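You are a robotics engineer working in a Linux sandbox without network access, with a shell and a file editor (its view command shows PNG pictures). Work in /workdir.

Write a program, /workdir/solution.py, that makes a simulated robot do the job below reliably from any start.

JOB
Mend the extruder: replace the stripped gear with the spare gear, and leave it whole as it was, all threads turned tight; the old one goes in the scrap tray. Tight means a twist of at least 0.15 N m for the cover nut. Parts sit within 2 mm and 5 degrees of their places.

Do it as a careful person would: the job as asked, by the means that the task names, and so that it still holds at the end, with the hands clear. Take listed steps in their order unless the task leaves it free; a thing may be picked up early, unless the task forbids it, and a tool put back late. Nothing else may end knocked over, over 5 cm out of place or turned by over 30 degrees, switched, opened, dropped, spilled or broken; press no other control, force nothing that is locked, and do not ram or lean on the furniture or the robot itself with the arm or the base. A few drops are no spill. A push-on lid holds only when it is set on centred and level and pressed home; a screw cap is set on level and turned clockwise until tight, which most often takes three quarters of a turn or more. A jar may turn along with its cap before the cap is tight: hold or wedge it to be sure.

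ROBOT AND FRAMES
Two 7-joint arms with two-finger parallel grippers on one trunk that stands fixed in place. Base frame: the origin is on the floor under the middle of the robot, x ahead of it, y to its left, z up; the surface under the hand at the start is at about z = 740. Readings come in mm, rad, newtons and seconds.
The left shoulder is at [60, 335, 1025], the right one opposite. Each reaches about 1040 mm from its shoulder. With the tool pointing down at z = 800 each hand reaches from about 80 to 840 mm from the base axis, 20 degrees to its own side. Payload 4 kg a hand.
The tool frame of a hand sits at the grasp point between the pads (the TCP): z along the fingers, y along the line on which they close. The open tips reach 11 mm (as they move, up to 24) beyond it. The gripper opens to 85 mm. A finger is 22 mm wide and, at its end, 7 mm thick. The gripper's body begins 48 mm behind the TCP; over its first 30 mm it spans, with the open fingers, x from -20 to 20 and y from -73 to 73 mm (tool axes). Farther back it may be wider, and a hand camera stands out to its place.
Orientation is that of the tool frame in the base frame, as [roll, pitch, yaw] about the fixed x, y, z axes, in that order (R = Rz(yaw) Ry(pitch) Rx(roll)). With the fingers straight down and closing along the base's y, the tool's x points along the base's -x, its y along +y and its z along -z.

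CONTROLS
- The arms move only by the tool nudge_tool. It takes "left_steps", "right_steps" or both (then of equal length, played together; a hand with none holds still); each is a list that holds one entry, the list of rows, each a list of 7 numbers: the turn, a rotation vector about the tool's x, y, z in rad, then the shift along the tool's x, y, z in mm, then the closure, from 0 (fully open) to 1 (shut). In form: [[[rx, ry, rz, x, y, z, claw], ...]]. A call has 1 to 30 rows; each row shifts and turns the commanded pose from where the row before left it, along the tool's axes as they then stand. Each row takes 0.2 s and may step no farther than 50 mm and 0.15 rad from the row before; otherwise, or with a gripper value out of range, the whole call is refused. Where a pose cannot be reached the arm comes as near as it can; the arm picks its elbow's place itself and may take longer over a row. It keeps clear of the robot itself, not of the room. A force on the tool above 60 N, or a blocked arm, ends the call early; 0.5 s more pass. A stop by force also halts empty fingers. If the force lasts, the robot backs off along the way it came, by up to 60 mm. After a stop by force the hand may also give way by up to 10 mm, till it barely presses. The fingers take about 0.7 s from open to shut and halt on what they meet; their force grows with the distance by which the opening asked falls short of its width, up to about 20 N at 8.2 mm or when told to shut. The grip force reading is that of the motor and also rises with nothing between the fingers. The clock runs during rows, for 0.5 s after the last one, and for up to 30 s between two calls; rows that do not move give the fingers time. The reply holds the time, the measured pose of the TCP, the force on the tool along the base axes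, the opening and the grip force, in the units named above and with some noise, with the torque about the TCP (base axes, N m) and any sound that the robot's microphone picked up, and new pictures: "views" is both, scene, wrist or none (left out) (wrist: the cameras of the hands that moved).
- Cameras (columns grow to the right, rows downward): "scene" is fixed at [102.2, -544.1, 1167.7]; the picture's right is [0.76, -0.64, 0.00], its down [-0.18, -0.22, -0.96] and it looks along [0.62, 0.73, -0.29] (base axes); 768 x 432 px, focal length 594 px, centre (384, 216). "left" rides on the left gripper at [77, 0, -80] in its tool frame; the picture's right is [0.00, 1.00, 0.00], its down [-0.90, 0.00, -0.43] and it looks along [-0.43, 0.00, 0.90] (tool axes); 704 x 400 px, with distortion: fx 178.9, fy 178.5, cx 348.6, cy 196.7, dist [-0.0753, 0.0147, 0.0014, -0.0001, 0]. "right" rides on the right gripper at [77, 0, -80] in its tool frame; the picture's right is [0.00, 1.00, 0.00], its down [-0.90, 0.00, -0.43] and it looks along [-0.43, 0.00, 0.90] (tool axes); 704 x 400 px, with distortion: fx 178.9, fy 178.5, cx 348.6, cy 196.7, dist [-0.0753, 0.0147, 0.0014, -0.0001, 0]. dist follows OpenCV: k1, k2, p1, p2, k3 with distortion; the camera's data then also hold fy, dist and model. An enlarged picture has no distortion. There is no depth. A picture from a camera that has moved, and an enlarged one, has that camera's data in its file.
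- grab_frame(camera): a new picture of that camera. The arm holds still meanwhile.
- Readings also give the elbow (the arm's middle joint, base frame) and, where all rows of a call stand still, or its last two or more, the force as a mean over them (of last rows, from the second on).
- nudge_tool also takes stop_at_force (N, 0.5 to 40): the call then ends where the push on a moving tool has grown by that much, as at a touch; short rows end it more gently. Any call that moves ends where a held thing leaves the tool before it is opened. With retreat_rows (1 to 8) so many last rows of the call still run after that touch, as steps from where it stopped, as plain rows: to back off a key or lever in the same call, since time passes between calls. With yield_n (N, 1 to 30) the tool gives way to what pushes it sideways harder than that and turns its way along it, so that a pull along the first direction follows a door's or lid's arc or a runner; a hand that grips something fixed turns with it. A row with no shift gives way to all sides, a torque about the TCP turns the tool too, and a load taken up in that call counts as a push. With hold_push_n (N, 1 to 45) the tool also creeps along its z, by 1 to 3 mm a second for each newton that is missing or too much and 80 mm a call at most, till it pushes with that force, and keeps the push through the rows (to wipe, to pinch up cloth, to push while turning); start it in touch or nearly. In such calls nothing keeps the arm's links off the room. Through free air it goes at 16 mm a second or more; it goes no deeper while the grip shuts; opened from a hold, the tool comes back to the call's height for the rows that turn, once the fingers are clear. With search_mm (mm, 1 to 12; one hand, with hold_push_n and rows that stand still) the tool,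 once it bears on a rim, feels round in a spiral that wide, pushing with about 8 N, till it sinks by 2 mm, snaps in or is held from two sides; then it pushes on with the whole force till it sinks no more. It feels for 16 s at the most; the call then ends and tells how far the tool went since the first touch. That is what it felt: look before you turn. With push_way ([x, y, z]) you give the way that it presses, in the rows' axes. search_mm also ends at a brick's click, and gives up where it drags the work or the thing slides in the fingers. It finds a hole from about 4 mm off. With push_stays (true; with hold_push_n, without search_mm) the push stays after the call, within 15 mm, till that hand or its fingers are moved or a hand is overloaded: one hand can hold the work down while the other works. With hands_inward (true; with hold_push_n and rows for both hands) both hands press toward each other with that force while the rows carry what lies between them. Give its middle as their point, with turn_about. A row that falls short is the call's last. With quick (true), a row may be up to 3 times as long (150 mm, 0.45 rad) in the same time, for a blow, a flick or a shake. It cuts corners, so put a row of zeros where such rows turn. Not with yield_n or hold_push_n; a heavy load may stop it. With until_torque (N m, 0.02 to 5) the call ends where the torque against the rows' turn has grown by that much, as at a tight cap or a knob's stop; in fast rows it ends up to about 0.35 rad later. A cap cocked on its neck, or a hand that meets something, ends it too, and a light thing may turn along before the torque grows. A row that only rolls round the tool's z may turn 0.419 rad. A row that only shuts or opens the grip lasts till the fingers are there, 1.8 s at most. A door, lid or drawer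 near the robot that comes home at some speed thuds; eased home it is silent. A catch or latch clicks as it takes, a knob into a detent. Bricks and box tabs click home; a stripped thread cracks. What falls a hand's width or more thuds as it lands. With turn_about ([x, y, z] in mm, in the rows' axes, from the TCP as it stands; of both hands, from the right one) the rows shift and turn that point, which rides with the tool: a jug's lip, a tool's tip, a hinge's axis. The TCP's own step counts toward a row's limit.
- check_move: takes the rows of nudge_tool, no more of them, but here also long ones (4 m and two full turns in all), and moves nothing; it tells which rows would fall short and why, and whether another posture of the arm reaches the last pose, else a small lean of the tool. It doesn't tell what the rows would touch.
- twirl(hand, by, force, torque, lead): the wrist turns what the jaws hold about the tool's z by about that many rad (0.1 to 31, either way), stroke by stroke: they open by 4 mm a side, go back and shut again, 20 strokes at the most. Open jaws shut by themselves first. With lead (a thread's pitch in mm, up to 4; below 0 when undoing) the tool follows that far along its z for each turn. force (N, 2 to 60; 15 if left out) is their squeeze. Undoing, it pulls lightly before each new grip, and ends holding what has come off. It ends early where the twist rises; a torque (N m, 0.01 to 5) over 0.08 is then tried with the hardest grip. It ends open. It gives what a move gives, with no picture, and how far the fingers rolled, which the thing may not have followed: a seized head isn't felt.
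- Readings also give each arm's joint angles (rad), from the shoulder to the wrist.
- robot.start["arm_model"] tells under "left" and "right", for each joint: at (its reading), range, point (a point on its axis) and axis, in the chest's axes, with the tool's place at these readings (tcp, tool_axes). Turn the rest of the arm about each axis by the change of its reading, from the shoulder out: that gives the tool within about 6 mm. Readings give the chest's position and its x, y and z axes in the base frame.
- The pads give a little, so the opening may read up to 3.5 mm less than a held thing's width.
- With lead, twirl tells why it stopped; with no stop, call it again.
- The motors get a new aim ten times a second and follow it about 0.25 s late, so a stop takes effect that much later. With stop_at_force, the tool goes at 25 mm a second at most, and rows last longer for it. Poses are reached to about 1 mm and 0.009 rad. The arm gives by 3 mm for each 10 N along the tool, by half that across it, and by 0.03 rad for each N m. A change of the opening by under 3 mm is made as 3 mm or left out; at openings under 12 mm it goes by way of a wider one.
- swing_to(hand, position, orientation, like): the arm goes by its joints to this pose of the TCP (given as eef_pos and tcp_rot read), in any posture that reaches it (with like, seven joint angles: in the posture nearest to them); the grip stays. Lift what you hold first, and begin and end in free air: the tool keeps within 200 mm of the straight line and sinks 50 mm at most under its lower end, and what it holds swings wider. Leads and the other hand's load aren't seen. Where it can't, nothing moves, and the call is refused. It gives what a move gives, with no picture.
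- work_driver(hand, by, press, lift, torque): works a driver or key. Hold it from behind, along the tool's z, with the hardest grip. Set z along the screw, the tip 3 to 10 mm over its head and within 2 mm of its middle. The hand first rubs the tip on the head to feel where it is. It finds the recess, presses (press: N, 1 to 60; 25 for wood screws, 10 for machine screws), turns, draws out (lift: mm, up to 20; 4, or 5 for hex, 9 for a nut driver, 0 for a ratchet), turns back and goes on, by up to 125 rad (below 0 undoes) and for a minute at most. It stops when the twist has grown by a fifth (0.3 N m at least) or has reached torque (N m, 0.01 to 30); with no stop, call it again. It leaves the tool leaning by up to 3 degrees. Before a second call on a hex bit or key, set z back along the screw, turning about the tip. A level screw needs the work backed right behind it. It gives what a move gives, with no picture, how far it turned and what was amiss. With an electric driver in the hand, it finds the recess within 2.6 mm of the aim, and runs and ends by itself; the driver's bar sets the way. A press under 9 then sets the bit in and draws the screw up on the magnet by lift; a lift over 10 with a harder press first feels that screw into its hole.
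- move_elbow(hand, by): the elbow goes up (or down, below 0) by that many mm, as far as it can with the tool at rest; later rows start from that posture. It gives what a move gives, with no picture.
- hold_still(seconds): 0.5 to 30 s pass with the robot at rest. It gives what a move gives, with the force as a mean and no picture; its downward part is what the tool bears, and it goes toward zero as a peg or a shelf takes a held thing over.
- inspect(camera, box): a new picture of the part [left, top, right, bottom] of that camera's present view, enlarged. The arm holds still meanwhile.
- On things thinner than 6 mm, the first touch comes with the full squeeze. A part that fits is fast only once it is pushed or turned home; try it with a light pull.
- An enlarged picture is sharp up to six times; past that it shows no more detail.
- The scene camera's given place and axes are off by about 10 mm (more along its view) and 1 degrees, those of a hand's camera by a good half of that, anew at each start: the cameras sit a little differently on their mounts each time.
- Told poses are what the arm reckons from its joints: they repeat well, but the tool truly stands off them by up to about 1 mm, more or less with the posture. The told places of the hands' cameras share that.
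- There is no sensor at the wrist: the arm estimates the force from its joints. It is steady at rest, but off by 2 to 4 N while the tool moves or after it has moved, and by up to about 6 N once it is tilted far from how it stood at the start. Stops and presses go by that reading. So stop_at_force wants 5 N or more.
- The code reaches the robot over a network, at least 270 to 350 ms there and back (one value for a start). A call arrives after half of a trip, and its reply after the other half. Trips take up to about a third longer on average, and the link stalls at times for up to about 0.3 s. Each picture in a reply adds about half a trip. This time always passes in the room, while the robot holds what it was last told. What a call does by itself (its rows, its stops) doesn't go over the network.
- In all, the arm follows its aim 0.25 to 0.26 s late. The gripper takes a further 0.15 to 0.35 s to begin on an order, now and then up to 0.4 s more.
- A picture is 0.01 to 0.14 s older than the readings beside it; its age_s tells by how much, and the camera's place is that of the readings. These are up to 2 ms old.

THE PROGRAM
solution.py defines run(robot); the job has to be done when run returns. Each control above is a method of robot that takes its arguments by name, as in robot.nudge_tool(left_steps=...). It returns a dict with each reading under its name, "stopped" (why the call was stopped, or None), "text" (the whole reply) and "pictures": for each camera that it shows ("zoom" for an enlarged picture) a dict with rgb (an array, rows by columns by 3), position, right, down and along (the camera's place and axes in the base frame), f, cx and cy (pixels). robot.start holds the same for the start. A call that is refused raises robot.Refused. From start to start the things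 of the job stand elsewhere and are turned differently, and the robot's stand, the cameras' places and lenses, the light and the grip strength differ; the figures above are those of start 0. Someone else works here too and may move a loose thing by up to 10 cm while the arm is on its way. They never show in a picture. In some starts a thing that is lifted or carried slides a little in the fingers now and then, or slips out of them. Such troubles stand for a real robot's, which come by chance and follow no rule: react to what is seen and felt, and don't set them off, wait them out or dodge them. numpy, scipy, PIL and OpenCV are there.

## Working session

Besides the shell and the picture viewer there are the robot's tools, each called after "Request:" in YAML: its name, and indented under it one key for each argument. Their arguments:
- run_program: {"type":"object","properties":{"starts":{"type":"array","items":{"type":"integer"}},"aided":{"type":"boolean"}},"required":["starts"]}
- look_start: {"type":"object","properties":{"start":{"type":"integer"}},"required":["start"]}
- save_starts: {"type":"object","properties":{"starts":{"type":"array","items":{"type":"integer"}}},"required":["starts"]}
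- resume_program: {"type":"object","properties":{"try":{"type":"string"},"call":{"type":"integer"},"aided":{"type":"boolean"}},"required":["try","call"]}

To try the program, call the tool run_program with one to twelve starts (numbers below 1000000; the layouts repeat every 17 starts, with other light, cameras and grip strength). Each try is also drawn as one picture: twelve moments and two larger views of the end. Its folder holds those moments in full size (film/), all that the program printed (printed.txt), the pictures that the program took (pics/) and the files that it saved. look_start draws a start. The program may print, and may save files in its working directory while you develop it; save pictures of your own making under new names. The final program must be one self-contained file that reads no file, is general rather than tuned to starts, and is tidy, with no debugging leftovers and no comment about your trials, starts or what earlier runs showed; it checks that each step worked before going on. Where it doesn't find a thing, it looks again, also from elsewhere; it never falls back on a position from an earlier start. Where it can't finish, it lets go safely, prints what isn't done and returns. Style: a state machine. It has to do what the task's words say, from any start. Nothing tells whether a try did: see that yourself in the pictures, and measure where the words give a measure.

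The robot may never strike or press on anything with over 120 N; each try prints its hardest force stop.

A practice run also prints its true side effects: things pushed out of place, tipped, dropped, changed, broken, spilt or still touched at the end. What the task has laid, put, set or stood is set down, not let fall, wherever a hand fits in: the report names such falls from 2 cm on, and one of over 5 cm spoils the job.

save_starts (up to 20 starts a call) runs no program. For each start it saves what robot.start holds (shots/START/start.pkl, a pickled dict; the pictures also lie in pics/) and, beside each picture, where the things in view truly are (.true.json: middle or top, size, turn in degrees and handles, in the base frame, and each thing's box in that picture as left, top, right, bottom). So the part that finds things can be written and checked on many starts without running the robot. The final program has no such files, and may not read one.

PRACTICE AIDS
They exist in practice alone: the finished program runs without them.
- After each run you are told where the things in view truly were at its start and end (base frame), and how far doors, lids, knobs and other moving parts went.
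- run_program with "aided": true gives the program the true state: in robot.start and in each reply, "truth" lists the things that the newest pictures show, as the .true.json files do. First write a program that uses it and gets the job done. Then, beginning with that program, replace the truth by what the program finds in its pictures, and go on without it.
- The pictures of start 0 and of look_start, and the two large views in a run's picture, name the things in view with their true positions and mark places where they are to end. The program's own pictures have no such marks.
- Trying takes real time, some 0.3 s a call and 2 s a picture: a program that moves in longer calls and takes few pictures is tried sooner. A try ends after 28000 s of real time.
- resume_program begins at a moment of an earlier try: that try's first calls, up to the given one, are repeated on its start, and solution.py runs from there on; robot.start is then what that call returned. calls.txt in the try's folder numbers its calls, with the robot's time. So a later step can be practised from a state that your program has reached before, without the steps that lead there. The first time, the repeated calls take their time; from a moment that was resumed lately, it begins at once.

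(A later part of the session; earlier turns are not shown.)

View /workdir/dev/m.png

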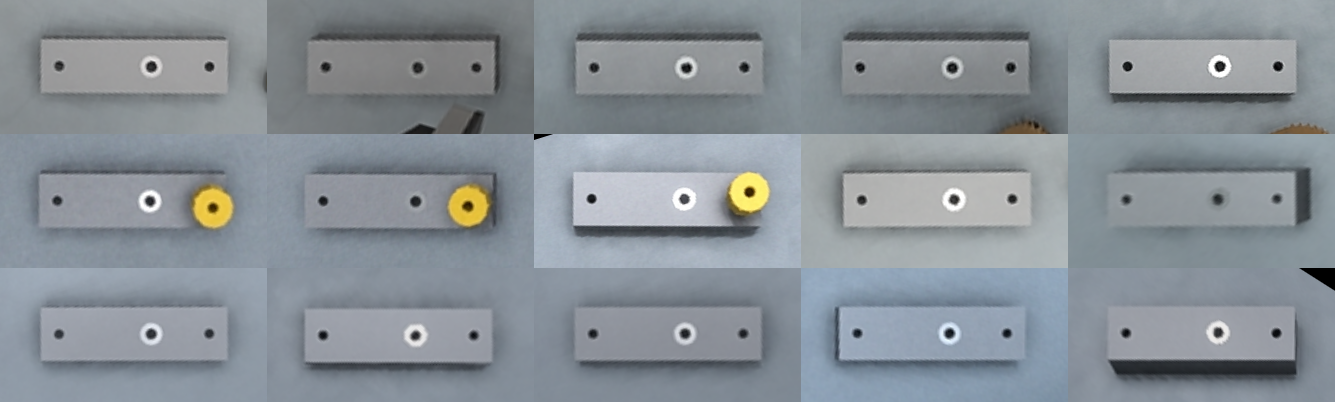

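```bash
cd /workdir; ls; ls dev; wc -l dev/main.py; ls runs | tail -20
```

```text
dev
pics
runs
shots
solution.py
start0
a.py
b.py
base.py
c.py
collect1.py
d.py
dbg.py
drops.py
ds.py
e.py
ed.py
eng.py
ev.sh
f1.txt
f2.txt
fake.py
fing.py
job.txt
lg.sh
m.png
m2.png
m3.png
m_left0.png
m_left1.png
m_left2.png
m_right0.png
m_right1.png
m_right2.png
m_scene0.png
m_scene1.png
m_scene2.png
main.py
main_v1.py
main_v2.py
main_v3.py
mk.sh
mont.py
mounts.pkl
mounts2.pkl
mounts3.pkl
ov.py
p3.py
p4.py
p5.py
patch1.py
patch2.py
t1.py
t10.py
t11.py
t12.py
t2.py
t3.py
t4.py
t5.py
t6.py
t7.py
t8.py
t9.py
x1.py
x2.py
x3.py
1471 dev/main.py
020_start14
020_start15
020_start2
020_start3
020_start5
020_start6
020_start7
020_start9
021_start1
021_start3
021_start4
021_start6
021_start8
021_start9
022_start0
022_start10
022_start11
022_start2
022_start5
022_start7
```

```bash
cd /workdir/dev; sed -n 1,520p main.py
```

```text
"""Mend the extruder: swap the stripped gear for the spare and close it up again.

Lengths are in mm and angles in rad; a pose is a 4 x 4 matrix.  Parts are found by
their colour in wide views and then measured by fitting their outlines to enlarged
pictures of the hand cameras, which are first calibrated on the hands' own fingers.
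"""
from contextlib import suppress
from functools import lru_cache
from itertools import combinations, islice, permutations, product

import cv2
import numpy as np
from numpy import pi
from numpy.linalg import inv, norm
from scipy.ndimage import median_filter
from scipy.spatial.transform import Rotation

X, Y, Z = np.eye(3)

TABLE_Z = 740.0       # first guess; the extruder's measured height replaces it
HEADROOM = 120        # what is this high over the table clears the extruder
REACH = 724           # from the shoulder to the wrist
WRIST = 309           # from the wrist to the tool's centre
PAD_DEPTH = 18        # from the tool's centre to the part of the pads that grips
CAMERA = (77, 0, -80)     # in the tool's frame
TILTS = (-0.55, 0.85)     # how far the hand can tilt near the table
PITCH = 0.8           # of the studs' thread
THREAD = 4.8          # how far a nut runs down until it sits
RIB = pi / 6          # from one rib of a nut to the next
EMPTY = 9             # shut fingers that are nearer than this hold no part
FIRM = 17             # N; pads that squeeze a nut this hard slip only above 0.15 N m
TRIES = 8             # setbacks in a row at which the job is given up


class Setback(Exception):
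    """A step did not work out; the state that it belongs to may be tried again."""


# ------------------------------------------------------------------ poses

def frame(position=(0, 0, 0), turn=(0, 0, 0)):
    """The pose at a position, turned by a rotation vector or matrix."""
    turn = np.asarray(turn, float)
    pose = np.eye(4)
    pose[:3, :3] = turn if turn.ndim == 2 else Rotation.from_rotvec(turn).as_matrix()
    pose[:3, 3] = position
    return pose


def apply(pose, points):
    return np.asarray(points, float) @ pose[:3, :3].T + pose[:3, 3]


def spin(angle):
    return frame(turn=Z * angle)


def aligned(axis, position=(0, 0, 0)):
    """A pose whose z lies along an axis."""
    return frame(position, Rotation.align_vectors([axis / norm(axis)], [Z])[0].as_matrix())


def raised(pose, height):
    return frame(Z * height) @ pose


def wrapped(angle):
    return (angle + pi) % (2 * pi) - pi


def yaw_of(pose):
    return np.arctan2(-pose[0, 1], pose[1, 1])


def lean_of(pose):
    return np.arccos(min(1.0, abs(pose[2, 2])))


def upright(pose, z):
    return frame([*pose[:2, 3], z], Z * yaw_of(pose))


def gap(first, second):
    """The level distance between two poses."""
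    return norm(first[:2, 3] - second[:2, 3])


def pointing_down(position, yaw=0.0, tilt=0.0):
    """A tool pose; at yaw 0 the camera is on the robot's side and a tilt below 0 lowers it."""
    return frame(position, Z * yaw) @ np.diag([-1.0, 1, -1, 1]) @ frame(turn=Y * tilt)


def spans(x=0, y=0, z=0, roll=0, pitch=0, yaw=0):
    """How far a pose may be off along and about its own axes, as one twist for each way."""
    twists = np.diag([x, y, z, roll, pitch, yaw]).astype(float)
    return twists[twists.any(axis=1)]


def turned(twists, pose):
    """Twists as they read in the frame in which their own has a pose."""
    return twists @ np.kron(np.eye(2), pose[:3, :3].T)


def twisted(pose, twists, points):
    """Where a body's points lie after each of many twists of its pose."""
    turns = pose[:3, :3] @ Rotation.from_rotvec(twists[:, 3:]).as_matrix()
    return points @ turns.transpose(0, 2, 1) + apply(pose, twists[:, :3])[:, None]


# ------------------------------------------------------------------ shapes
# An outline has one row for each edge point: its place, the edge's direction, and
# 1 or -1 if the tint is stronger or weaker on its left, or 0 if either may be so.
# A box is a pair of opposite corners.

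def edge(corners, sign, spacing=np.inf, closed=False):
    corners = np.asarray(corners, float)
    rows = []
    for start, end in zip(corners if closed else corners[:-1], np.roll(corners, -1, 0)):
        length = norm(end - start)
        count = max(1, int(length / spacing))
        rows += [[*(start + (end - start) * (i + 0.5) / count), *((end - start) / length), sign]
                 for i in range(count)]
    return np.array(rows)


def circle(radius, z, count, x=0.0):
    angles = np.arange(count) * 2 * pi / count
    return np.column_stack([x + radius * np.cos(angles), radius * np.sin(angles), np.full(count, z)])


def oblong(length, width, z):
    return np.array([[1, 1, 1], [-1, 1, 1], [-1, -1, 1], [1, -1, 1]]) * [length / 2, width / 2, z]


def silhouette(points, eye, spacing):
    """The outline of a convex body."""
    ahead = (points.mean(0) - eye) / norm(points.mean(0) - eye)
    rays = (points - eye) @ aligned(ahead)[:3, :3]
    hull = cv2.convexHull(np.float32(1000 * rays[:, :2] / rays[:, 2:]), None, True, False)
    return edge(points[hull.ravel()], 1, spacing, closed=True)


def fingertip(width):
    """How far the fingers reach beyond the tool's centre at an opening."""
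    return np.sqrt(57.15 ** 2 - (width / 2 - 5.8) ** 2) - 33.55


def pad_outline(width):
    tip, y = fingertip(width), width / 2
    base = tip - 37.5
    lines = [((11, y + 1.6, base + 1), (11, y + 1.6, tip - 6), -1, 1.5),
             ((11, y + 6.6, base + 1), (11, y + 6.6, tip - 15), 1, 1.5),
             ((11, y + 2.1, base), (11, y + 6.1, base), 1, 0.7),
             ((10.1, y + 0.5, tip - 2.05), (10.1, y + 6.1, tip - 2.05), 0, 0.7),
             ((5, y, tip), (-5, y, tip), -1, 1.5),
             ((-11, y, tip - 6), (-11, y, base + 8), -1, 1.5)]
    return np.vstack([edge(np.array([start, end]) * [1, side, 1], sign * side, spacing)
                      for start, end, sign, spacing in lines for side in (1, -1)])


def hand_boxes(width):
    """Pads, fingers, links and palm in the tool's frame."""
    tip, y = fingertip(width), width / 2
    half = np.array([*([(-x, y + 0.5, tip - 38), (x, y + 6.6, tip + 5 - x)] for x in (5, 8, 11)),
                     [(-7, y + 6.6, tip - 45), (7, y + 14, tip - 7)],
                     [(-21, y - 2, tip - 65), (21, y + 12, tip - 47)],
                     [(-14, y + 6, -78), (14, min(y + 38, 73), tip - 41)],
                     [(-21, 0, -78), (21, y + 12, -48)]])
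    return np.sort(np.vstack([half, half * [1, -1, 1]]), axis=1)


@lru_cache(None)
def hand_cloud(width):
    """Points all over the hand, its wrist and its camera."""
    boxes = [*hand_boxes(width), [(-58, -45, -130), (45, 45, -78)], [(45, -24, -130), (108, 24, -70)]]
    axes = [[np.linspace(low, high, 2 + int((high - low) / 9)) for low, high in zip(*box)] for box in boxes]
    wrist = [circle(60, z, 16) for z in range(-370, -130, 30)]
    return np.vstack([*wrist, *(np.stack(np.meshgrid(*box), -1).reshape(-1, 3) for box in axes)])


def level_tilt(held):
    """The tilt of the hand at which the part that it holds stands upright."""
    return np.arctan2(held[0, 2], -held[2, 2])


def screened(eye, points, pose, boxes):
    """Which points lie behind one of the boxes at a pose, as seen from the eye."""
    eye, points = apply(inv(pose), eye), apply(inv(pose), points)
    hits = (np.asarray(boxes, float)[:, :, None] - eye) / (points - eye + 1e-9)
    enter, leave = hits.min(1).max(-1), hits.max(1).min(-1)
    return ((enter < leave) & (enter > 0) & (enter < 1)).any(0)


# The extruder's frame lies on the table under the cover, with x along the row of
# studs and the gear's seat on its negative side.
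STUDS = (-45, 45)
SEAT = -10
EXTRUDER_BOXES = np.array([
    [(-82, -14, 0), (82, 14, 6)],         # feet
    [(-60, -43, 0), (60, 43, 3)],         # base
    [(-57, -33, 0), (57, 33, 57)],        # body and plate
    [(-72, -28, 0), (-57, -12, 56)],      # filament coupling
    [(-12, -38, 0), (41, -27, 80)],       # idler lever
    [(11, -9, 0), (29, 9, 69)],           # pinion
    *([(x - r, -r, 0), (x + r, r, top)] for x in STUDS for r, top in ((7.5, 80), (2.5, 102)))], float)


class Part:
    """A thing of the job: how it looks, how it is held, and where it is."""
    period = pi / 6      # a turn about its axis that changes nothing
    symmetry = 0.0       # a turn after which it looks the same from afar; 0 if it is round
    ways = (0.0,)        # turns of the grip about its axis that differ
    tilts = (0.0,)       # of the hand about the line on which it closes
    fit_yaw = 0.0        # how far a fit has to search in yaw
    play = 0.0           # the same when it is held or at home
    sway = 0.15          # how far it may swing between the pads
    drift = 0.5          # how far it may shift before the pads have closed
    steep = 0.25         # the lean from which on it counts as fallen over
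    thread = 0.0         # how far over its home it may be and yet be seated

    def __init__(self, name, home=None):
        self.name = name
        self.home = home      # in the extruder's frame
        self.pose = None      # in the base frame, as last seen
        self.held = None      # in the tool's frame
        self.lost = True      # it has to be looked for
        self.seated = False   # it is at home
        self.done = False

    def grip(self, way, tilt):
        """The pose of the part in the tool's frame when it is held well."""
        height = self.grip_z + 6 * abs(np.sin(tilt))
        return inv(pointing_down(Z * height, way, tilt) @ frame(-Z * PAD_DEPTH))

    def bottom(self, pose):
        """The height of its lowest point at a pose."""
        return apply(pose, self.body)[:, 2].min()

    @property
    def radius(self):
        return norm(self.footprint[:, :2], axis=1).max()

    @property
    def patches(self):
        """The areas whose colour gives it away from afar."""
        return [self.footprint]

    @property
    def fallen(self):
        return self.pose is not None and self.pose[2, 2] < np.cos(self.steep)


class Nut(Part):
    """Its frame lies in the middle of the knurled head."""
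    tint = (0.5, 0.5, -1.0)
    footprint = circle(11, 0, 24)
    boxes = np.array([[(-11, -11, -9.5), (11, 11, 4.6)]])
    stand, thread = 9.5, THREAD
    tilts = (0.0, -0.2, -0.35, 0.2, 0.35)
    width, opening, grip_z = 22, 38, -1.5
    sway = 0.02
    drum = np.vstack([circle(11.17, z, 48) for z in (4.55, -4.55)])
    body = np.vstack([drum, circle(7, -9.5, 24)])
    waist = 0.0

    @classmethod
    def outline(cls, eye):
        rows = [silhouette(cls.body, eye, 1.3)]
        if eye[2] > 0.2 * norm(eye):
            rows.append(edge(circle(3, 4.5, 16), -1, closed=True))
        elif eye[2] < -0.2 * norm(eye):
            rows += [edge(circle(7, -9.5, 24), 0, closed=True), edge(circle(3, -9.5, 12), 0, closed=True)]
        return np.vstack(rows)

    @staticmethod
    def likeness(red, green, blue):
        return (np.minimum(0.9 * red, green) - blue) / (red + 0.1) * 2 - 0.2


class Gear(Part):
    footprint = circle(23, 0, 36)
    boxes = np.array([[(-24, -24, -10), (24, 24, -1)], [(-7, -7, -19), (7, 7, 19)]])
    stand = 19
    period, fit_yaw, play = pi / 15, pi / 28, pi / 28
    tilts = (0.0, -0.12, -0.24, -0.36, -0.5, 0.12, 0.24, 0.36, 0.5)
    grip_z, drift, steep = 5.5, 4, 0.55
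    drum = np.vstack([circle(22.7, z, 36) for z in (-1.25, -10)])
    body = np.vstack([drum, circle(2.5, 19, 6), circle(3, -19, 6)])
    waist = -5.6

    @property
    def width(self):
        """It is held by its hub, or by its rim if it has fallen over."""
        return 46.5 if self.fallen else 14

    @property
    def opening(self):
        return 66 if self.fallen else 28

    @staticmethod
    @lru_cache(None)
    def face(upper):
        flanks = np.array([[(21.1, -1.6, 0), (23.65, -0.6, 0)], [(23.65, 0.6, 0), (21.1, 1.6, 0)]])
        flanks[..., 2] = -1.25 if upper else -10
        rows = [edge(apply(spin(k * pi / 15), flank), 1 if upper else -1, 0.8) for k in range(30) for flank in flanks]
        rings = ((6.9, 11.6, 40), (2.25, 20, 16)) if upper else ((3.2, -19.5, 32),)
        return np.vstack([*rows, *(edge(circle(*ring), 0, closed=True) for ring in rings)])

    def outline(self, eye):
        return self.face(eye[2] > self.waist)


class SpareGear(Gear):
    tint = (0.5, 0.4, 0.1)

    @staticmethod
    def likeness(red, green, blue):
        return np.minimum(5 * (green - 0.98), 2 - abs(red / (blue + 0.01) - 1.17) / 0.06)


class OldGear(Gear):
    tint = (0.1, 0.9, -1.0)

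    @staticmethod
    def likeness(red, green, blue):
        shares = np.array([green, blue]) / (red + 0.01)
        return 1.5 - np.hypot((shares[0] - 0.68) / 0.12, (shares[1] - 0.42) / 0.2)


class Cover(Part):
    tint = (0.4, 0.4, 0.2)
    footprint = oblong(112, 32, 0)
    boxes = np.array([[(-56, -16, -5), (56, 16, 5)]])
    body = np.vstack([oblong(112, 32, z) for z in (5, -5)])
    patches = [circle(1.5, 0, 8, x) for x in (*STUDS, SEAT)]
    stand = 5
    period, symmetry, fit_yaw, play = 2 * pi, 2 * pi, 0.15, 0.02
    ways = (0.0, pi)
    tilts = (0.0, -0.2, 0.2)
    width, opening, grip_z = 32, 41, 1.5

    @staticmethod
    def outline(eye):
        top, bottom = oblong(112, 32, 5), oblong(112, 32, -5)
        rows = [edge(top, 0, 3, closed=True), edge(circle(6.5, 5, 48, SEAT), 1, closed=True),
                edge(circle(3.5, 5, 32, SEAT), -1, closed=True),
                *(edge(circle(3, 5, 28, x), -1, closed=True) for x in STUDS)]
        for start, end in zip(bottom, np.roll(bottom, -1, 0)):
            if np.cross(end - start, Z) @ (eye - start) > 0.15 * norm(end - start) * norm(eye - start):
                rows.append(edge([start, end], 0, 3))
        return np.vstack(rows)

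    @staticmethod
    def likeness(red, green, blue):
        """It has the table's colour, but its holes are dots that are darker than all round them."""
        round_about = cv2.erode(green, np.pad(np.zeros((5, 5), np.uint8), 1, constant_values=1))
        return cv2.dilate(2.3 - 2.5 * green / (round_about + 0.02), np.ones((3, 3)))


class Tray(Part):
    """Its frame lies in the middle of the rim."""
    tint = (1.0, -0.5, -0.5)
    footprint = oblong(100, 100, 0)
    boxes = np.array([[(-50, -50, -18), (50, 50, -14)],
                      *([(x, -50, -18), (x + 5, 50, 0)] for x in (-50, 45)),
                      *([(-50, y, -18), (50, y + 5, 0)] for y in (-50, 45))])
    stand = 18
    symmetry, fit_yaw = pi / 2, 0.15
    floor = -14

    @staticmethod
    def outline(eye):
        rim, foot = oblong(100, 100, -1), oblong(98, 98, -16)
        sides = []
        for k in range(4):
            near = np.cross(rim[(k + 1) % 4] - rim[k], Z) @ (eye - rim[k]) > 0.07 * 100 * eye[2]
            start, end = (foot if near else rim)[[k, (k + 1) % 4]]
            sides.append(edge([0.85 * start + 0.15 * end, 0.15 * start + 0.85 * end], 1, 2))
        return np.vstack(sides)

    @staticmethod
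    def likeness(red, green, blue):
        return (red - 1.8 * np.maximum(green, blue)) / (red + 0.1) * 4


class NutPair(Part):
    """Both nuts on their studs: the mark by which the extruder is found."""
    tint = Nut.tint
    footprint = oblong(112, 22, 0)
    fit_yaw = 0.15

    @staticmethod
    def outline(eye):
        return np.vstack([silhouette(Nut.drum + X * x, eye, 1.3) for x in STUDS])


# ------------------------------------------------------------------ pictures

def sample(image, pixels):
    pixels = pixels.astype(np.float32)
    return cv2.remap(image, pixels[..., 0], pixels[..., 1], cv2.INTER_LINEAR)


class View:
    """An enlarged picture of a hand camera, with the hand as it stood."""

    def __init__(self, picture, tool, mount, width):
        self.rgb = np.asarray(picture['rgb'], np.float32)
        self.focal = picture['f']
        self.centre = np.array([picture['cx'], picture['cy']])
        self.tool, self.camera, self.width = tool, tool @ mount, width
        self.screens = [(tool, hand_boxes(width))]
        self._slopes = {}

    def pixels(self, points):
        local = apply(inv(self.camera), points)
        return local[..., :2] / np.maximum(local[..., 2:], 1) * self.focal + self.centre

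    def shows(self, points):
        pixels = self.pixels(points)
        seen = ((pixels > 3) & (pixels < np.array(self.rgb.shape[1::-1]) - 4)).all(-1)
        for pose, boxes in self.screens:
            seen[seen] = ~screened(self.camera[:3, 3], points[seen], pose, boxes)
        return seen

    def contrast(self, tint, blur, pixels, normals, signs):
        """The step of a tint across edges, in units of what grain and shading may cause."""
        if (tint, blur) not in self._slopes:
            image = cv2.GaussianBlur(self.rgb @ np.float32(tint), (0, 0), blur)
            slopes = np.dstack([cv2.Sobel(image, -1, 1, 0), cv2.Sobel(image, -1, 0, 1)]) * (blur + 0.6) / 3.2
            noise = 2 * np.median(norm(slopes, axis=2)) + 0.04 * np.median(self.rgb)
            self._slopes[tint, blur] = slopes / noise
        steps = (sample(self._slopes[tint, blur], pixels) * normals).sum(-1)
        return np.where(signs == 0, abs(steps), steps * signs)

    def bare_table(self, points):
        """Which of these points on the table lie in its largest stretch without an edge."""
        image = np.log(cv2.GaussianBlur(self.rgb, (0, 0), 1.3) + 10)
        slopes = np.hypot(cv2.Sobel(image, -1, 1, 0), cv2.Sobel(image, -1, 0, 1)).mean(-1) / 8
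        calm = np.uint8(slopes < max(0.008, 3.5 * np.percentile(slopes, 35)))
        labels = cv2.connectedComponents(cv2.erode(calm, np.ones((3, 3))), connectivity=4)[1]
        pixels = self.pixels(points).astype(np.float32)
        labels = cv2.remap(np.float32(labels), pixels[..., 0], pixels[..., 1], cv2.INTER_NEAREST).astype(int)
        labels *= self.shows(points)
        return labels == 1 + np.bincount(labels.ravel(), minlength=2)[1:].argmax()


class Fit:
    """Fits an outline to pictures: a random search within the leeway, then least squares."""

    def __init__(self, views, outline, tint, guess, leeway, search=1):
        self.views, self.outline, self.tint, self.guess, self.leeway = views, outline, tint, guess, leeway
        self.amounts = np.zeros(len(leeway))
        self.quality = self.score = 0.0
        if search:
            self._search(search)
        for reach in (4, 3, 2.5, 2, 2, 2):
            self._refine(reach)

    @property
    def pose(self):
        twist = self.amounts @ self.leeway
        return self.guess @ frame(twist[:3], twist[3:])

    def _edges(self):
        """For each view the edge points that it shows, with their pixels, rates and normals."""
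        pose = self.pose
        nudged = np.vstack([self.amounts, self.amounts + 0.01 * np.eye(len(self.amounts))])
        for view in self.views:
            whole = self.outline(apply(inv(pose), view.camera[:3, 3]), view)
            rows = whole[view.shows(apply(pose, whole[:, :3]))]
            if len(rows) > 0.25 * len(whole):
                pixels = view.pixels(twisted(self.guess, nudged @ self.leeway, rows[:, :3]))
                along = view.pixels(apply(pose, rows[:, :3] + 0.1 * rows[:, 3:6])) - pixels[0]
                normals = along[:, ::-1] * [1, -1] / (norm(along, axis=1, keepdims=True) + 1e-9)
                yield view, rows, pixels[0], 100 * (pixels[1:] - pixels[0]), normals

    def _search(self, coarseness):
        random = np.random.default_rng(0)
        tries = random.uniform(-1, 1, (4000, len(self.amounts)))
        for blur in np.array([4, 2.5, 1.5]) * coarseness:
            scores, pace = np.zeros(len(tries)), np.full(len(self.amounts), 1e-6)
            for view, rows, _, rates, normals in self._edges():
                some = slice(None, None, 1 + len(rows) // 250)
                pixels = view.pixels(twisted(self.guess, tries @ self.leeway, rows[some, :3]))
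                steps = view.contrast(self.tint, blur, pixels, normals[some], rows[some, 6])
                scores += (steps / (1 + abs(steps))).mean(1)
                pace = np.maximum(pace, norm(rates, axis=2).mean(1))
            best = tries[np.argsort(-scores)[:25]]
            self.amounts, self.score = best[0], scores.max() / len(self.views)
            tries = np.repeat(best, 60, 0)
            tries = (tries + random.normal(size=tries.shape) * np.minimum(blur / pace, 0.4)).clip(-1.1, 1.1)
            tries[::60] = best

    def _refine(self, reach):
        offsets = np.arange(-reach - 0.5, reach + 0.6, 0.5)
        found = []
        for view, rows, pixels, rates, normals in self._edges():
            steps = view.contrast(self.tint, 1, pixels + offsets[:, None, None] * normals, normals, rows[:, 6])
            top = steps.argmax(0)
            inner = top.clip(1, len(offsets) - 2)
            before, peak, after = (steps[inner + k, np.arange(len(top))] for k in (-1, 0, 1))
            misses = offsets[inner] + 0.25 * (top == inner) * (before - after) / (before - 2 * peak + after - 1e-6)
            weights = (top == inner) * peak.clip(0) ** 2 / (1 + peak ** 2)
            found.append(np.column_stack([misses, weights, (rates * normals).sum(-1).T]))
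        if not found:
            self.quality = 0.0
            return
        found = np.vstack(found)
        misses, weights, rates = found[:, 0], found[:, 1], found[:, 2:]
        step = np.zeros(len(self.amounts))
        for _ in range(4):
            pull = rates.T * weights / (1 + (2.5 * (misses - rates @ step) / reach) ** 2)
            step = np.linalg.solve(pull @ rates + 4 * np.eye(len(step)), pull @ misses - 4 * self.amounts)
        self.amounts = self.amounts + step
        self.quality = float(np.mean((weights > 0.3) / (1 + ((misses - rates @ step) / 1.5) ** 2)))


def fit_part(views, part, guess, leeway):
    return Fit(views, lambda eye, view: part.outline(eye), part.tint, guess, leeway)
```

```bash
cd /workdir/dev; sed -n 520,1000p main.py
```

```text
    return Fit(views, lambda eye, view: part.outline(eye), part.tint, guess, leeway)


def fit_freely(view, part, guess, across, along, tilt):
    """Fits a part with a leeway across and along the line of sight, and in its tilt."""
    sight = aligned(guess[:3, 3] - view.camera[:3, 3])
    leeway = [turned(spans(across, across, along), inv(guess) @ sight), spans(0, 0, 0, tilt, tilt, part.play)]
    return fit_part([view], part, guess, np.vstack(leeway))


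def fit_anyhow(view, part, point, depth):
    """The likeliest ways in which a nut or gear may lie near the line of sight to a point."""
    sight = aligned(view.camera[:3, 3] - point, point)
    drums, fits = [], []
    for slant, count in ((0, 1), (0.45, 5), (0.9, 9), (1.35, 11)):
        for heading in np.arange(count) * 2 * pi / count:
            guess = sight @ spin(heading) @ frame(turn=Y * slant) @ frame(-Z * part.waist)
            leeway = np.vstack([turned(spans(11, 11, depth), inv(guess) @ sight), spans(roll=0.3, pitch=0.3)])
            drums.append(Fit([view], lambda eye, _: silhouette(part.drum, eye, 3), part.tint, guess, leeway, 2))
    for drum in sorted(drums, key=lambda fit: -fit.score):
        if len(fits) < 6 and all(abs(drum.pose[:3, 2] @ fit.guess[:3, 2]) < 0.97 for fit in fits):
            for guess in (drum.pose, drum.pose @ frame(2 * Z * part.waist, X * pi)):
                fits.append(fit_freely(view, part, guess, 1.5, 12, 0.15))
    return fits


def rib_phase(view, pose):
    """Where a nut's ribs stand, from the ripple of its far rim; one rib to the next counts as a full turn."""
    eye = apply(inv(pose), view.camera[:3, 3])
    angles = np.arctan2(-eye[1], -eye[0]) + np.linspace(-2.5, 2.5, 100) * RIB
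    radii = np.linspace(10, 12.4, 25)
    points = np.dstack([np.outer(radii, np.cos(angles)), np.outer(radii, np.sin(angles)), np.full((25, 100), 4.5)])
    tints = sample(cv2.GaussianBlur(view.rgb @ np.float32(Nut.tint), (0, 0), 0.8), view.pixels(apply(pose, points)))
    drops = (tints[:-1] - tints[1:]).clip(0) ** 3 + 1e-6
    rim = radii[:-1] @ drops / drops.sum(0)
    weights = np.minimum(1, drops.sum(0) / np.percentile(drops.sum(0), 75))
    ripple = (rim - median_filter(rim, 21, mode='reflect')).clip(-0.15, 0.15)
    return np.angle(weights * ripple @ np.exp(2j * pi * angles / RIB))


class Plan:
    """A map of the table in front of the robot."""
    CELL = 2.0
    CORNER = np.array([220.0, -520.0])
    SHAPE = (380, 520)

    def __init__(self):
        self.bare = np.zeros(self.SHAPE, bool)
        self.backdrop = np.zeros(self.SHAPE)      # how high things may stand

    def points(self, z):
        cells = np.moveaxis(np.indices(self.SHAPE), 0, -1)
        return np.dstack([self.CORNER + self.CELL * cells, np.full(self.SHAPE, z)])

    def at(self, image, points):
        cells = np.rint((points[..., :2] - self.CORNER) / self.CELL).astype(int).clip(0, np.array(self.SHAPE) - 1)
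        return image[cells[..., 0], cells[..., 1]]

    def depth(self, mask):
        """How far each cell lies inside a mask."""
        return cv2.distanceTransform(np.uint8(mask), cv2.DIST_L2, 5) * self.CELL

    def chart(self, view, table_z):
        """Enters where a view shows bare table, taking no heed of specks and thin lines."""
        points = self.points(table_z)
        bare = self.depth(self.depth(~view.bare_table(points)) < 5) >= 5
        self.bare = np.where(self.depth(view.shows(points)) > 8, bare, self.bare)

    def find_backdrop(self, front):
        """Wide stretches at the back that are not bare hold things that lean away, like the leaflets."""
        wide = self.depth(self.depth(~self.bare) < 100) < 100
        self.backdrop = 2 * self.depth(wide) * (self.points(0)[..., 0] > front)

    def match(self, image, patch):
        """For each cell, by how much an image is stronger on a patch than round about it."""
        size = int(abs(patch).max() / self.CELL) + 8
        shape = np.zeros((2 * size + 1, 2 * size + 1), np.uint8)
        cv2.fillPoly(shape, [np.int32(np.rint(patch[:, 1::-1] / self.CELL + size))], 1)
        distance = self.depth(shape == 0)
        rim = (distance > 4) & (distance < 12)
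        return cv2.filter2D(np.float32(image), -1, shape / shape.sum() - rim / rim.sum())

    def spots(self, view, part, table_z, height):
        """Poses at a height over the table at which a view seems to show a part, the likeliest first."""
        points = self.points(table_z + height)
        bare = view.bare_table(points)
        if not bare.any():
            return []
        colours = sample(view.rgb, view.pixels(points))
        colours /= np.median(colours[bare], 0)
        like = part.likeness(*np.moveaxis(colours, -1, 0)).clip(0, 1) * view.shows(points)
        yaws = np.arange(0, part.symmetry, 0.05) if part.symmetry else [0.0]
        scores = [np.min([self.match(like, apply(spin(yaw), patch)) for patch in part.patches], 0) for yaw in yaws]
        best, poses = np.max(scores, 0) * (self.backdrop < 20), []
        while best.max() > 0.2 and len(poses) < 5:
            cell = np.unravel_index(best.argmax(), self.SHAPE)
            poses.append(frame(points[cell], Z * yaws[np.argmax(scores, 0)[cell]]))
            best[norm(points - points[cell], axis=2) < 1.5 * part.radius] = 0
        return poses


# ------------------------------------------------------------------ the robot

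class Link:
    """The robot's controls and its newest readings."""

    def __init__(self, robot):
        self.robot = robot
        self.readings = robot.start

    def call(self, control, **arguments):
        try:
            reply = getattr(self.robot, control)(**arguments)
        except self.robot.Refused as refusal:
            raise Setback(f'{control} was refused: {refusal}') from refusal
        if 'left_eef_pos' in reply:
            self.readings = reply
        return reply


class Arm:
    """One arm with its hand and camera.  Each move is reckoned from the measured pose."""

    def __init__(self, link, name):
        self.link, self.name = link, name
        self.side = 1 if name == 'left' else -1
        self.shoulder = np.array([60, 335 * self.side, 1025])
        self.rest = np.array([390, 300 * self.side, 1020])
        self.claw = 0.0
        self.load = None        # the part in the fingers
        self.site = None        # the extruder's pose as this arm sees it
        self.lens = link.readings['pictures'][name]
        axes = np.column_stack([self.lens[axis] for axis in ('right', 'down', 'along')])
        self.mount = inv(self.pose) @ frame(self.lens['position'], Rotation.from_matrix(axes).as_matrix())

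    def reading(self, name):
        return self.link.readings[f'{self.name}_{name}']

    @property
    def pose(self):
        return frame(self.reading('eef_pos'), Rotation.from_euler('xyz', self.reading('tcp_rot')).as_matrix())

    def stretch(self, tool):
        return norm(apply(tool, -Z * WRIST) - self.shoulder)

    def intrudes(self, points, margin=0):
        """Which points are too near to where the other hand rests."""
        return norm(points[..., :2] - self.rest[:2] * [1, -1], axis=-1) < 230 + margin

    def slant(self, tool):
        """How far the hand leans out from the shoulder, and how far to the side."""
        out = (tool[:3, 3] - self.shoulder) * [1, 1, 0]
        return -tool[:3, 2] @ out / norm(out), abs(tool[:3, 2] @ np.cross(Z, out)) / norm(out)

    def winding(self, tool):
        """The yaw of a pose, counted from the near end of the wrist's range toward the far one."""
        return (self.side * yaw_of(tool) + 0.6) % (2 * pi) - 0.6

    def play(self, rows, **options):
        """Plays rows of turn and shift; tells why they were stopped, if they were."""
        rows = [[*map(float, row), self.claw] for row in rows]
        for first in range(0, len(rows), 30):
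            reply = self.link.call('nudge_tool', **{f'{self.name}_steps': [rows[first:first + 30]]}, **options)
            self.check_load(reply['stopped'])
            if reply['stopped']:
                return reply['stopped']
        return None

    def check_load(self, stopped=None):
        part = self.load
        if part and (self.reading('width') < EMPTY or 'left the tool' in (stopped or '')):
            part.pose, part.lost, self.load = self.pose @ part.held, True, None
            raise Setback(f'the {part.name} slipped out of the fingers')

    def rows_to(self, target, step):
        change = inv(self.pose) @ target
        turn = Rotation.from_matrix(change[:3, :3]).as_rotvec()
        count = int(max(1, np.ceil(norm(change[:3, 3]) / step), np.ceil(norm(turn) / 0.14)))
        return [[*(turn / count), *apply(frame(turn=-turn * k / count), change[:3, 3] / count)]
                for k in range(count)]

    def move(self, target, step=35):
        """A straight move through free air."""
        stopped = self.play(self.rows_to(target, step))
        if stopped:
            raise Setback(f'the {self.name} arm was held up: {stopped}')

    def feel(self, target, force=6):
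        """A slow straight move that ends at a touch; tells whether it did."""
        return self.play(self.rows_to(target, 3), stop_at_force=force) is not None

    def roll(self, angle, pace=0.4):
        count = int(np.ceil(abs(angle) / pace))
        if self.play([[0, 0, angle / count, 0, 0, 0]] * count):
            raise Setback(f'the {self.name} wrist was held up')

    def wind_to(self, winding, slack=0.01):
        """Rolls the wrist the way that its last joint allows, unless it is near enough."""
        guess = 2.45 - self.reading('joint angles')[6]
        angle = winding - guess - wrapped(self.winding(self.pose) - guess)
        if abs(angle) > slack:
            if lean_of(self.pose) > 0.55:
                self.move(pointing_down(self.rest, yaw_of(self.pose)))
            self.roll(-self.side * angle)

    def open(self, width):
        self.load = None
        self.claw = float(np.clip((85.2 - width) / 85.5, 0, 1))
        self.play([np.zeros(6)])

    def shut(self):
        self.claw = 1.0
        self.play([np.zeros(6)])

    def twirl(self, angle, **options):
        """Turns a nut; tells how far the fingers rolled and why they stopped."""
        reply = self.link.call('twirl', hand=self.name, by=float(angle), **options)
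        gripping = self.reading('gripper_force') > 4
        self.claw = 1.0 if gripping else float(np.clip((85.2 - self.reading('width')) / 85.5, 0, 1))
        return reply['fingers rolled'], reply['stopped'] or ''

    def look(self, point=None, radius=0):
        """An enlarged picture of a ball round a point, or else a wide one."""
        self.link.call('hold_still', seconds=0.5)
        self.check_load()
        size = np.array(self.lens['rgb'].shape[1::-1])
        middle, half = size * [0.5, 0.34], size * 0.34
        if point is not None:
            local = apply(inv(self.pose @ self.mount), point)
            ray = local[:2] / max(local[2], 1)
            bend = np.polyval([*self.lens['dist'][1::-1], 1], min(ray @ ray, 2))
            half = size / size[1] * np.clip(self.lens['f'] * radius / max(local[2], 1), 34, size[1] / 2 - 1)
            middle = (ray * bend * self.lens['f'] + [self.lens['cx'], self.lens['cy']]).clip(half, size - half)
        box = [int(value) for value in (*(middle - half), *(middle + half))]
        reply = self.link.call('inspect', camera=self.name, box=box)
        return View(reply['pictures']['zoom'], self.pose, self.mount, self.reading('width'))

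    def calibrate(self):
        """Finds where the camera truly sits from pictures of the pads at two openings."""
        views = []
        for width, radius in ((86, 44), (25, 27)):
            self.open(width)
            view = self.look(apply(self.pose, Z * (fingertip(width) - 20)), radius)
            view.camera, view.screens = self.mount, []
            views.append(view)
        ahead = self.mount[:3, 3] / norm(self.mount[:3, 3])
        leeway = np.vstack([[*(30 * ahead), 0, 0, 0], [*(20 * np.cross(ahead, Y)), 0, 0, 0],
                            spans(y=14, roll=0.03, pitch=0.03, yaw=0.03)])

        def fit_pads(guess, search):
            return Fit(views, lambda eye, view: pad_outline(view.width), (1 / 3,) * 3, guess, leeway, search)

        fit = fit_pads(np.eye(4), True)
        for view in views[::-1]:
            fits = {}
            for view.width in view.width + np.linspace(-0.5, 0.5, 11):
                fits[view.width] = fit_pads(fit.pose, False)
            view.width, fit = max(fits.items(), key=lambda item: item[1].quality)
        if fit.quality < 0.7:
            raise Setback(f'the {self.name} camera does not show its fingers clearly')
        self.mount = inv(fit.pose) @ self.mount


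# ------------------------------------------------------------------ the job

class Bench:
    """Knows where things are, and finds, fetches and places them."""

    def __init__(self, robot):
        self.link = Link(robot)
        self.arms = [Arm(self.link, name) for name in ('left', 'right')]
        self.active = None
        self.plan = Plan()
        self.site = None
        self.table_z = TABLE_Z
        self.nuts = [Nut('cover nut', frame((x, 0, 99.5))) for x in STUDS]
        self.cover = Cover('cover', frame((0, 0, 85)))
        self.old = OldGear('stripped gear', frame((SEAT, 0, 68)))
        self.spare = SpareGear('spare gear', self.old.home)
        self.tray = Tray('scrap tray')
        self.parts = [*self.nuts, self.cover, self.old, self.spare, self.tray]
        self.random = np.random.default_rng(1)
        self.setbacks = 0     # in a row; they bring chance into the choice of poses

    # -- getting about

    def aloft(self, tool, part=None, held=None):
        """A pose of the tool, raised until the fingers and their load clear everything."""
        lowest = tool[2, 3] - 24
        if part:
            lowest = min(lowest, part.bottom(tool @ held))
        return raised(tool, max(0, self.table_z + HEADROOM - lowest))

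    def rise(self, arm):
        over = self.aloft(arm.pose, arm.load, arm.load and arm.load.held)
        if over[2, 3] > arm.pose[2, 3] + 3:
            arm.move(over)

    def stand_by(self, arm):
        self.rise(arm)
        rest = pointing_down(arm.rest, 0.5 * arm.side)
        arm.wind_to(arm.winding(rest), slack=1.5)
        arm.move(rest, step=45)

    def use(self, arm):
        """Gives the work space to one arm."""
        if self.active not in (None, arm):
            self.stand_by(self.active)
        self.active = arm

    def travel(self, arm, target):
        """Up, across and down to a pose."""
        self.use(arm)
        self.rise(arm)
        arm.wind_to(arm.winding(target), slack=1.5)
        over = self.aloft(target, arm.load, arm.load and arm.load.held)
        arm.move(over)
        if over[2, 3] > target[2, 3] + 1:
            arm.move(target)

    def viewpoint(self, arm, point, height, winding=0.3):
        """A pose of the tool at about a height over a point that is within reach and shows it."""
        toward = (arm.shoulder - point) * [1, 1, 0]
        toward /= norm(toward)
        for back in range(0, 200, 5):
            place = frame(point + Z * height + toward * back, np.cross(Z, toward) * min(0.45, back / 125))
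            tool = place @ pointing_down((0, 0, 0), arm.side * winding)
            if arm.stretch(tool) < REACH - 12:
                break
        return tool

    def nearest_arm(self, point):
        """The arm that is at work if it reaches the point with ease, else the nearer one."""
        tool = self.aloft(pointing_down(point))
        if self.active and self.active.stretch(tool) < REACH - 12 and not self.active.intrudes(point):
            return self.active
        return min(self.arms, key=lambda arm: arm.stretch(tool))

    # -- choosing poses

    def room(self, points, part):
        """The least distance from some points to the extruder and to all parts but one."""
        things = [(other.pose, other.boxes) for other in self.parts if other is not part and not other.lost]
        room = np.inf
        for pose, boxes in [(self.site, EXTRUDER_BOXES), *things]:
            local = apply(inv(pose), points)[:, None]
            outside = np.maximum(np.maximum(boxes[:, 0] - local, local - boxes[:, 1]), 0)
            room = min(room, norm(outside, axis=2).min(initial=np.inf))
        return room

    def hides(self, eye, point):
        """Tells whether the extruder hides a thing that lies beside it."""
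        return point[2] < self.table_z + 55 and screened(eye, [point + 8 * Z], self.site, EXTRUDER_BOXES)[0]

    def crowding(self, tool, part, pose):
        """The cost of what stands near the opened hand when it is round a part; infinite for a collision."""
        points = apply(tool, hand_cloud(part.opening))
        heights = points[:, 2] - self.table_z
        room = self.room(points[heights < HEADROOM], part)
        if room < 0.3 or (heights < self.plan.at(self.plan.backdrop, points) + 0.3).any():
            return np.inf
        low = points[(heights < 38) & (norm(points[:, :2] - pose[:2, 3], axis=1) > part.radius + 35)]
        hidden = self.hides(apply(raised(tool, 36), CAMERA), pose[:3, 3])
        return 0.25 * max(0, 9 - room) + 6 * (not self.plan.at(self.plan.bare, low).all()) + 4 * hidden

    def easiest(self, arm, part, options):
        """Of options, each a cost, a pose of the tool and one of the part, the cheapest within reach."""
        reachable = []
        for cost, tool, pose in options:
            stretch = max(arm.stretch(tool), arm.stretch(self.aloft(tool, part, inv(tool) @ pose)) - 8)
            out, aside = arm.slant(tool)
            least = max(0.1, 1.5 * aside - 0.3)
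            if (stretch < REACH and out < 0.45 and least < arm.winding(tool) < 5.1 - least
                    and not arm.intrudes(tool[:3, 3])):
                cost += abs(arm.winding(tool) - 0.6) / 2 + max(0, stretch - 690) / 40
                reachable.append((cost + 0.7 * max(0, self.setbacks - 1) * self.random.random(), tool, pose))
        best = (np.inf, None)
        for cost, tool, pose in sorted(reachable, key=lambda option: option[0]):
            if cost < best[0]:
                best = min(best, (cost + self.crowding(tool, part, pose), tool), key=lambda option: option[0])
        return best

    def best_tool(self, arm, part, pose, held):
        """The cost and the pose of the best way for an arm to have a part at a pose."""
        tools = [pose @ spin(angle) @ inv(held) for angle in np.arange(0, 2 * pi - 0.01, part.period)]
        return self.easiest(arm, part, [(4 * lean_of(tool), tool, tool @ held) for tool in tools])

    def fallen_grips(self, part):
        """Grips across a fallen nut or gear; the nearer to upright they can turn it, the less they cost."""
        axis, middle = part.pose[:3, 2], apply(part.pose, Z * part.waist)
        middle[2] = max(middle[2] + 5.5, max(self.table_z, part.bottom(part.pose)) + 13.5)
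        for turn, tilt in product(np.arange(24) * pi / 12, np.linspace(*TILTS, 8)):
            tool = pointing_down(middle, np.arctan2(axis[1], axis[0]) + turn, tilt)
            tool = tool @ frame(-Z * (fingertip(part.width) - 11))
            skew, level = abs(tool[:3, 1] @ axis), level_tilt(inv(tool) @ part.pose)
            righting = 8 * abs(level - np.clip(level, *TILTS)) + level ** 2 + 6 * skew if skew < 0.35 else 40
            yield righting + tilt ** 2, tool, part.pose

    def choose_grip(self, part, goal=None, tilts=None):
        """The arm and the pose with which a part is best taken, and if possible put at a goal."""
        options = []
        for arm in self.arms:
            if part.fallen:
                options.append((*self.easiest(arm, part, self.fallen_grips(part)), arm))
                continue
            for way, tilt in product(part.ways, tilts or part.tilts):
                held = part.grip(way, tilt)
                cost, tool = self.best_tool(arm, part, part.pose, held)
                if tool is not None and goal is not None:
                    cost += min(50, self.best_tool(arm, part, goal, held)[0])
                options.append((cost, tool, arm))
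        _, tool, arm = min(options, key=lambda option: option[0] + 0.2 * (option[2] is not self.active))
        if tool is None:
            raise Setback(f'no hand can get at the {part.name}')
        return arm, tool

    def parking_places(self, arm, part):
        """Poses on bare table for the part in the hand; the best are near, and well away from all else."""
        points = self.plan.points(self.table_z + part.stand)
        room = self.plan.depth(self.plan.bare)
        for other in self.parts:
            if other is not part and not other.lost:
                room = np.minimum(room, norm(points[..., :2] - other.pose[:2, 3], axis=2) - other.radius)
        beside = Z * (self.table_z + HEADROOM + 40 + WRIST) - arm.shoulder
        cost = (norm(points - arm.pose[:3, 3], axis=2) + 6 * np.maximum(0, part.radius + 55 + 40 * part.fallen - room)
                + 6 * np.maximum(0, norm(points * [1, 1, 0] + beside, axis=2) - REACH + 50))
        cost[(room < part.radius + 15) | arm.intrudes(points, margin=15)] = np.inf
        while np.isfinite(cost.min()):
            best = points[np.unravel_index(cost.argmin(), cost.shape)]
            yield frame(best, self.site[:3, :3])
            cost[norm(points - best, axis=2) < 30] = np.inf

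    def righting_poses(self, arm, place):
        """Poses in which the fallen part in the hand may be let go; the more upright, the less they cost."""
        part, level = arm.load, level_tilt(arm.load.held)
        for yaw, tilt in product(np.arange(24) * pi / 12, np.clip(level, *TILTS) * np.array([1, 0.7, 0])):
            tool = pointing_down((0, 0, 0), yaw, tilt)
            lowest = min(part.bottom(tool @ part.held), apply(tool, hand_cloud(part.width))[:, 2].min() - 1)
            tool = frame([*(place - tool @ part.held)[:2, 3], self.table_z - lowest]) @ tool
            yield 8 * abs(level - tilt) + 6 * abs(arm.slant(tool)[0]), tool, tool @ part.held

    # -- seeing

    def look(self, arm, point=None, radius=0, extruder=True):
        """A view that knows what the hand's load and the extruder hide; a wide one if no point is given."""
        view = arm.look(point, radius)
        if extruder and arm.site is not None and (point is None or point[2] < self.table_z + 55):
            view.screens.append((arm.site, EXTRUDER_BOXES))
        if arm.load:
            view.screens.append((view.tool @ arm.load.held, arm.load.boxes))
        return view

    def measure(self, arm, part, guess, slack, depth=1.0):
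        """The pose of a part near a guess as the arm sees it from where it is, or None."""
        view = self.look(arm, guess[:3, 3], max(48, part.radius + slack + 8))
        if lean_of(guess) > 0.001:
            fit = fit_freely(view, part, guess, min(slack, 7), 3, 0.08)
            return fit.pose if fit.quality > 0.45 else None
        leeway = spans(slack, slack, depth, yaw=part.fit_yaw)
        fits = [fit_part([view], part, guess @ spin(way), leeway) for way in part.ways[:1 if part.seated else None]]
        fit = max(fits, key=lambda fit: fit.quality)
        return fit.pose if fit.quality > (0.45 if part.seated else 0.55) else None

    def look_at_home(self, arm, part):
        """Tells whether a part is at or just over its home, and notes whether it sits there."""
        home = arm.site @ part.home
        view = self.look(arm, home[:3, 3], part.radius + 25)
        fit = max((fit_freely(view, part, raised(home, height), 3, 5, 0.06) for height in (2, 10, 18)),
                  key=lambda fit: fit.quality)
        if fit.quality < 0.5:
            return False
        part.pose, part.lost = fit.pose, False
        part.seated = (gap(fit.pose, home) < 2.5 and lean_of(fit.pose) < 0.1
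                       and fit.pose[2, 3] < home[2, 3] + part.thread + 4)
        if part.seated:
            part.pose = raised(home, np.clip(fit.pose[2, 3] - home[2, 3], 0, part.thread))
        return True

    def lookouts(self, part):
        """Arms and poses from which to search for a part, beginning near where it last was."""
        if part.pose is not None:
```

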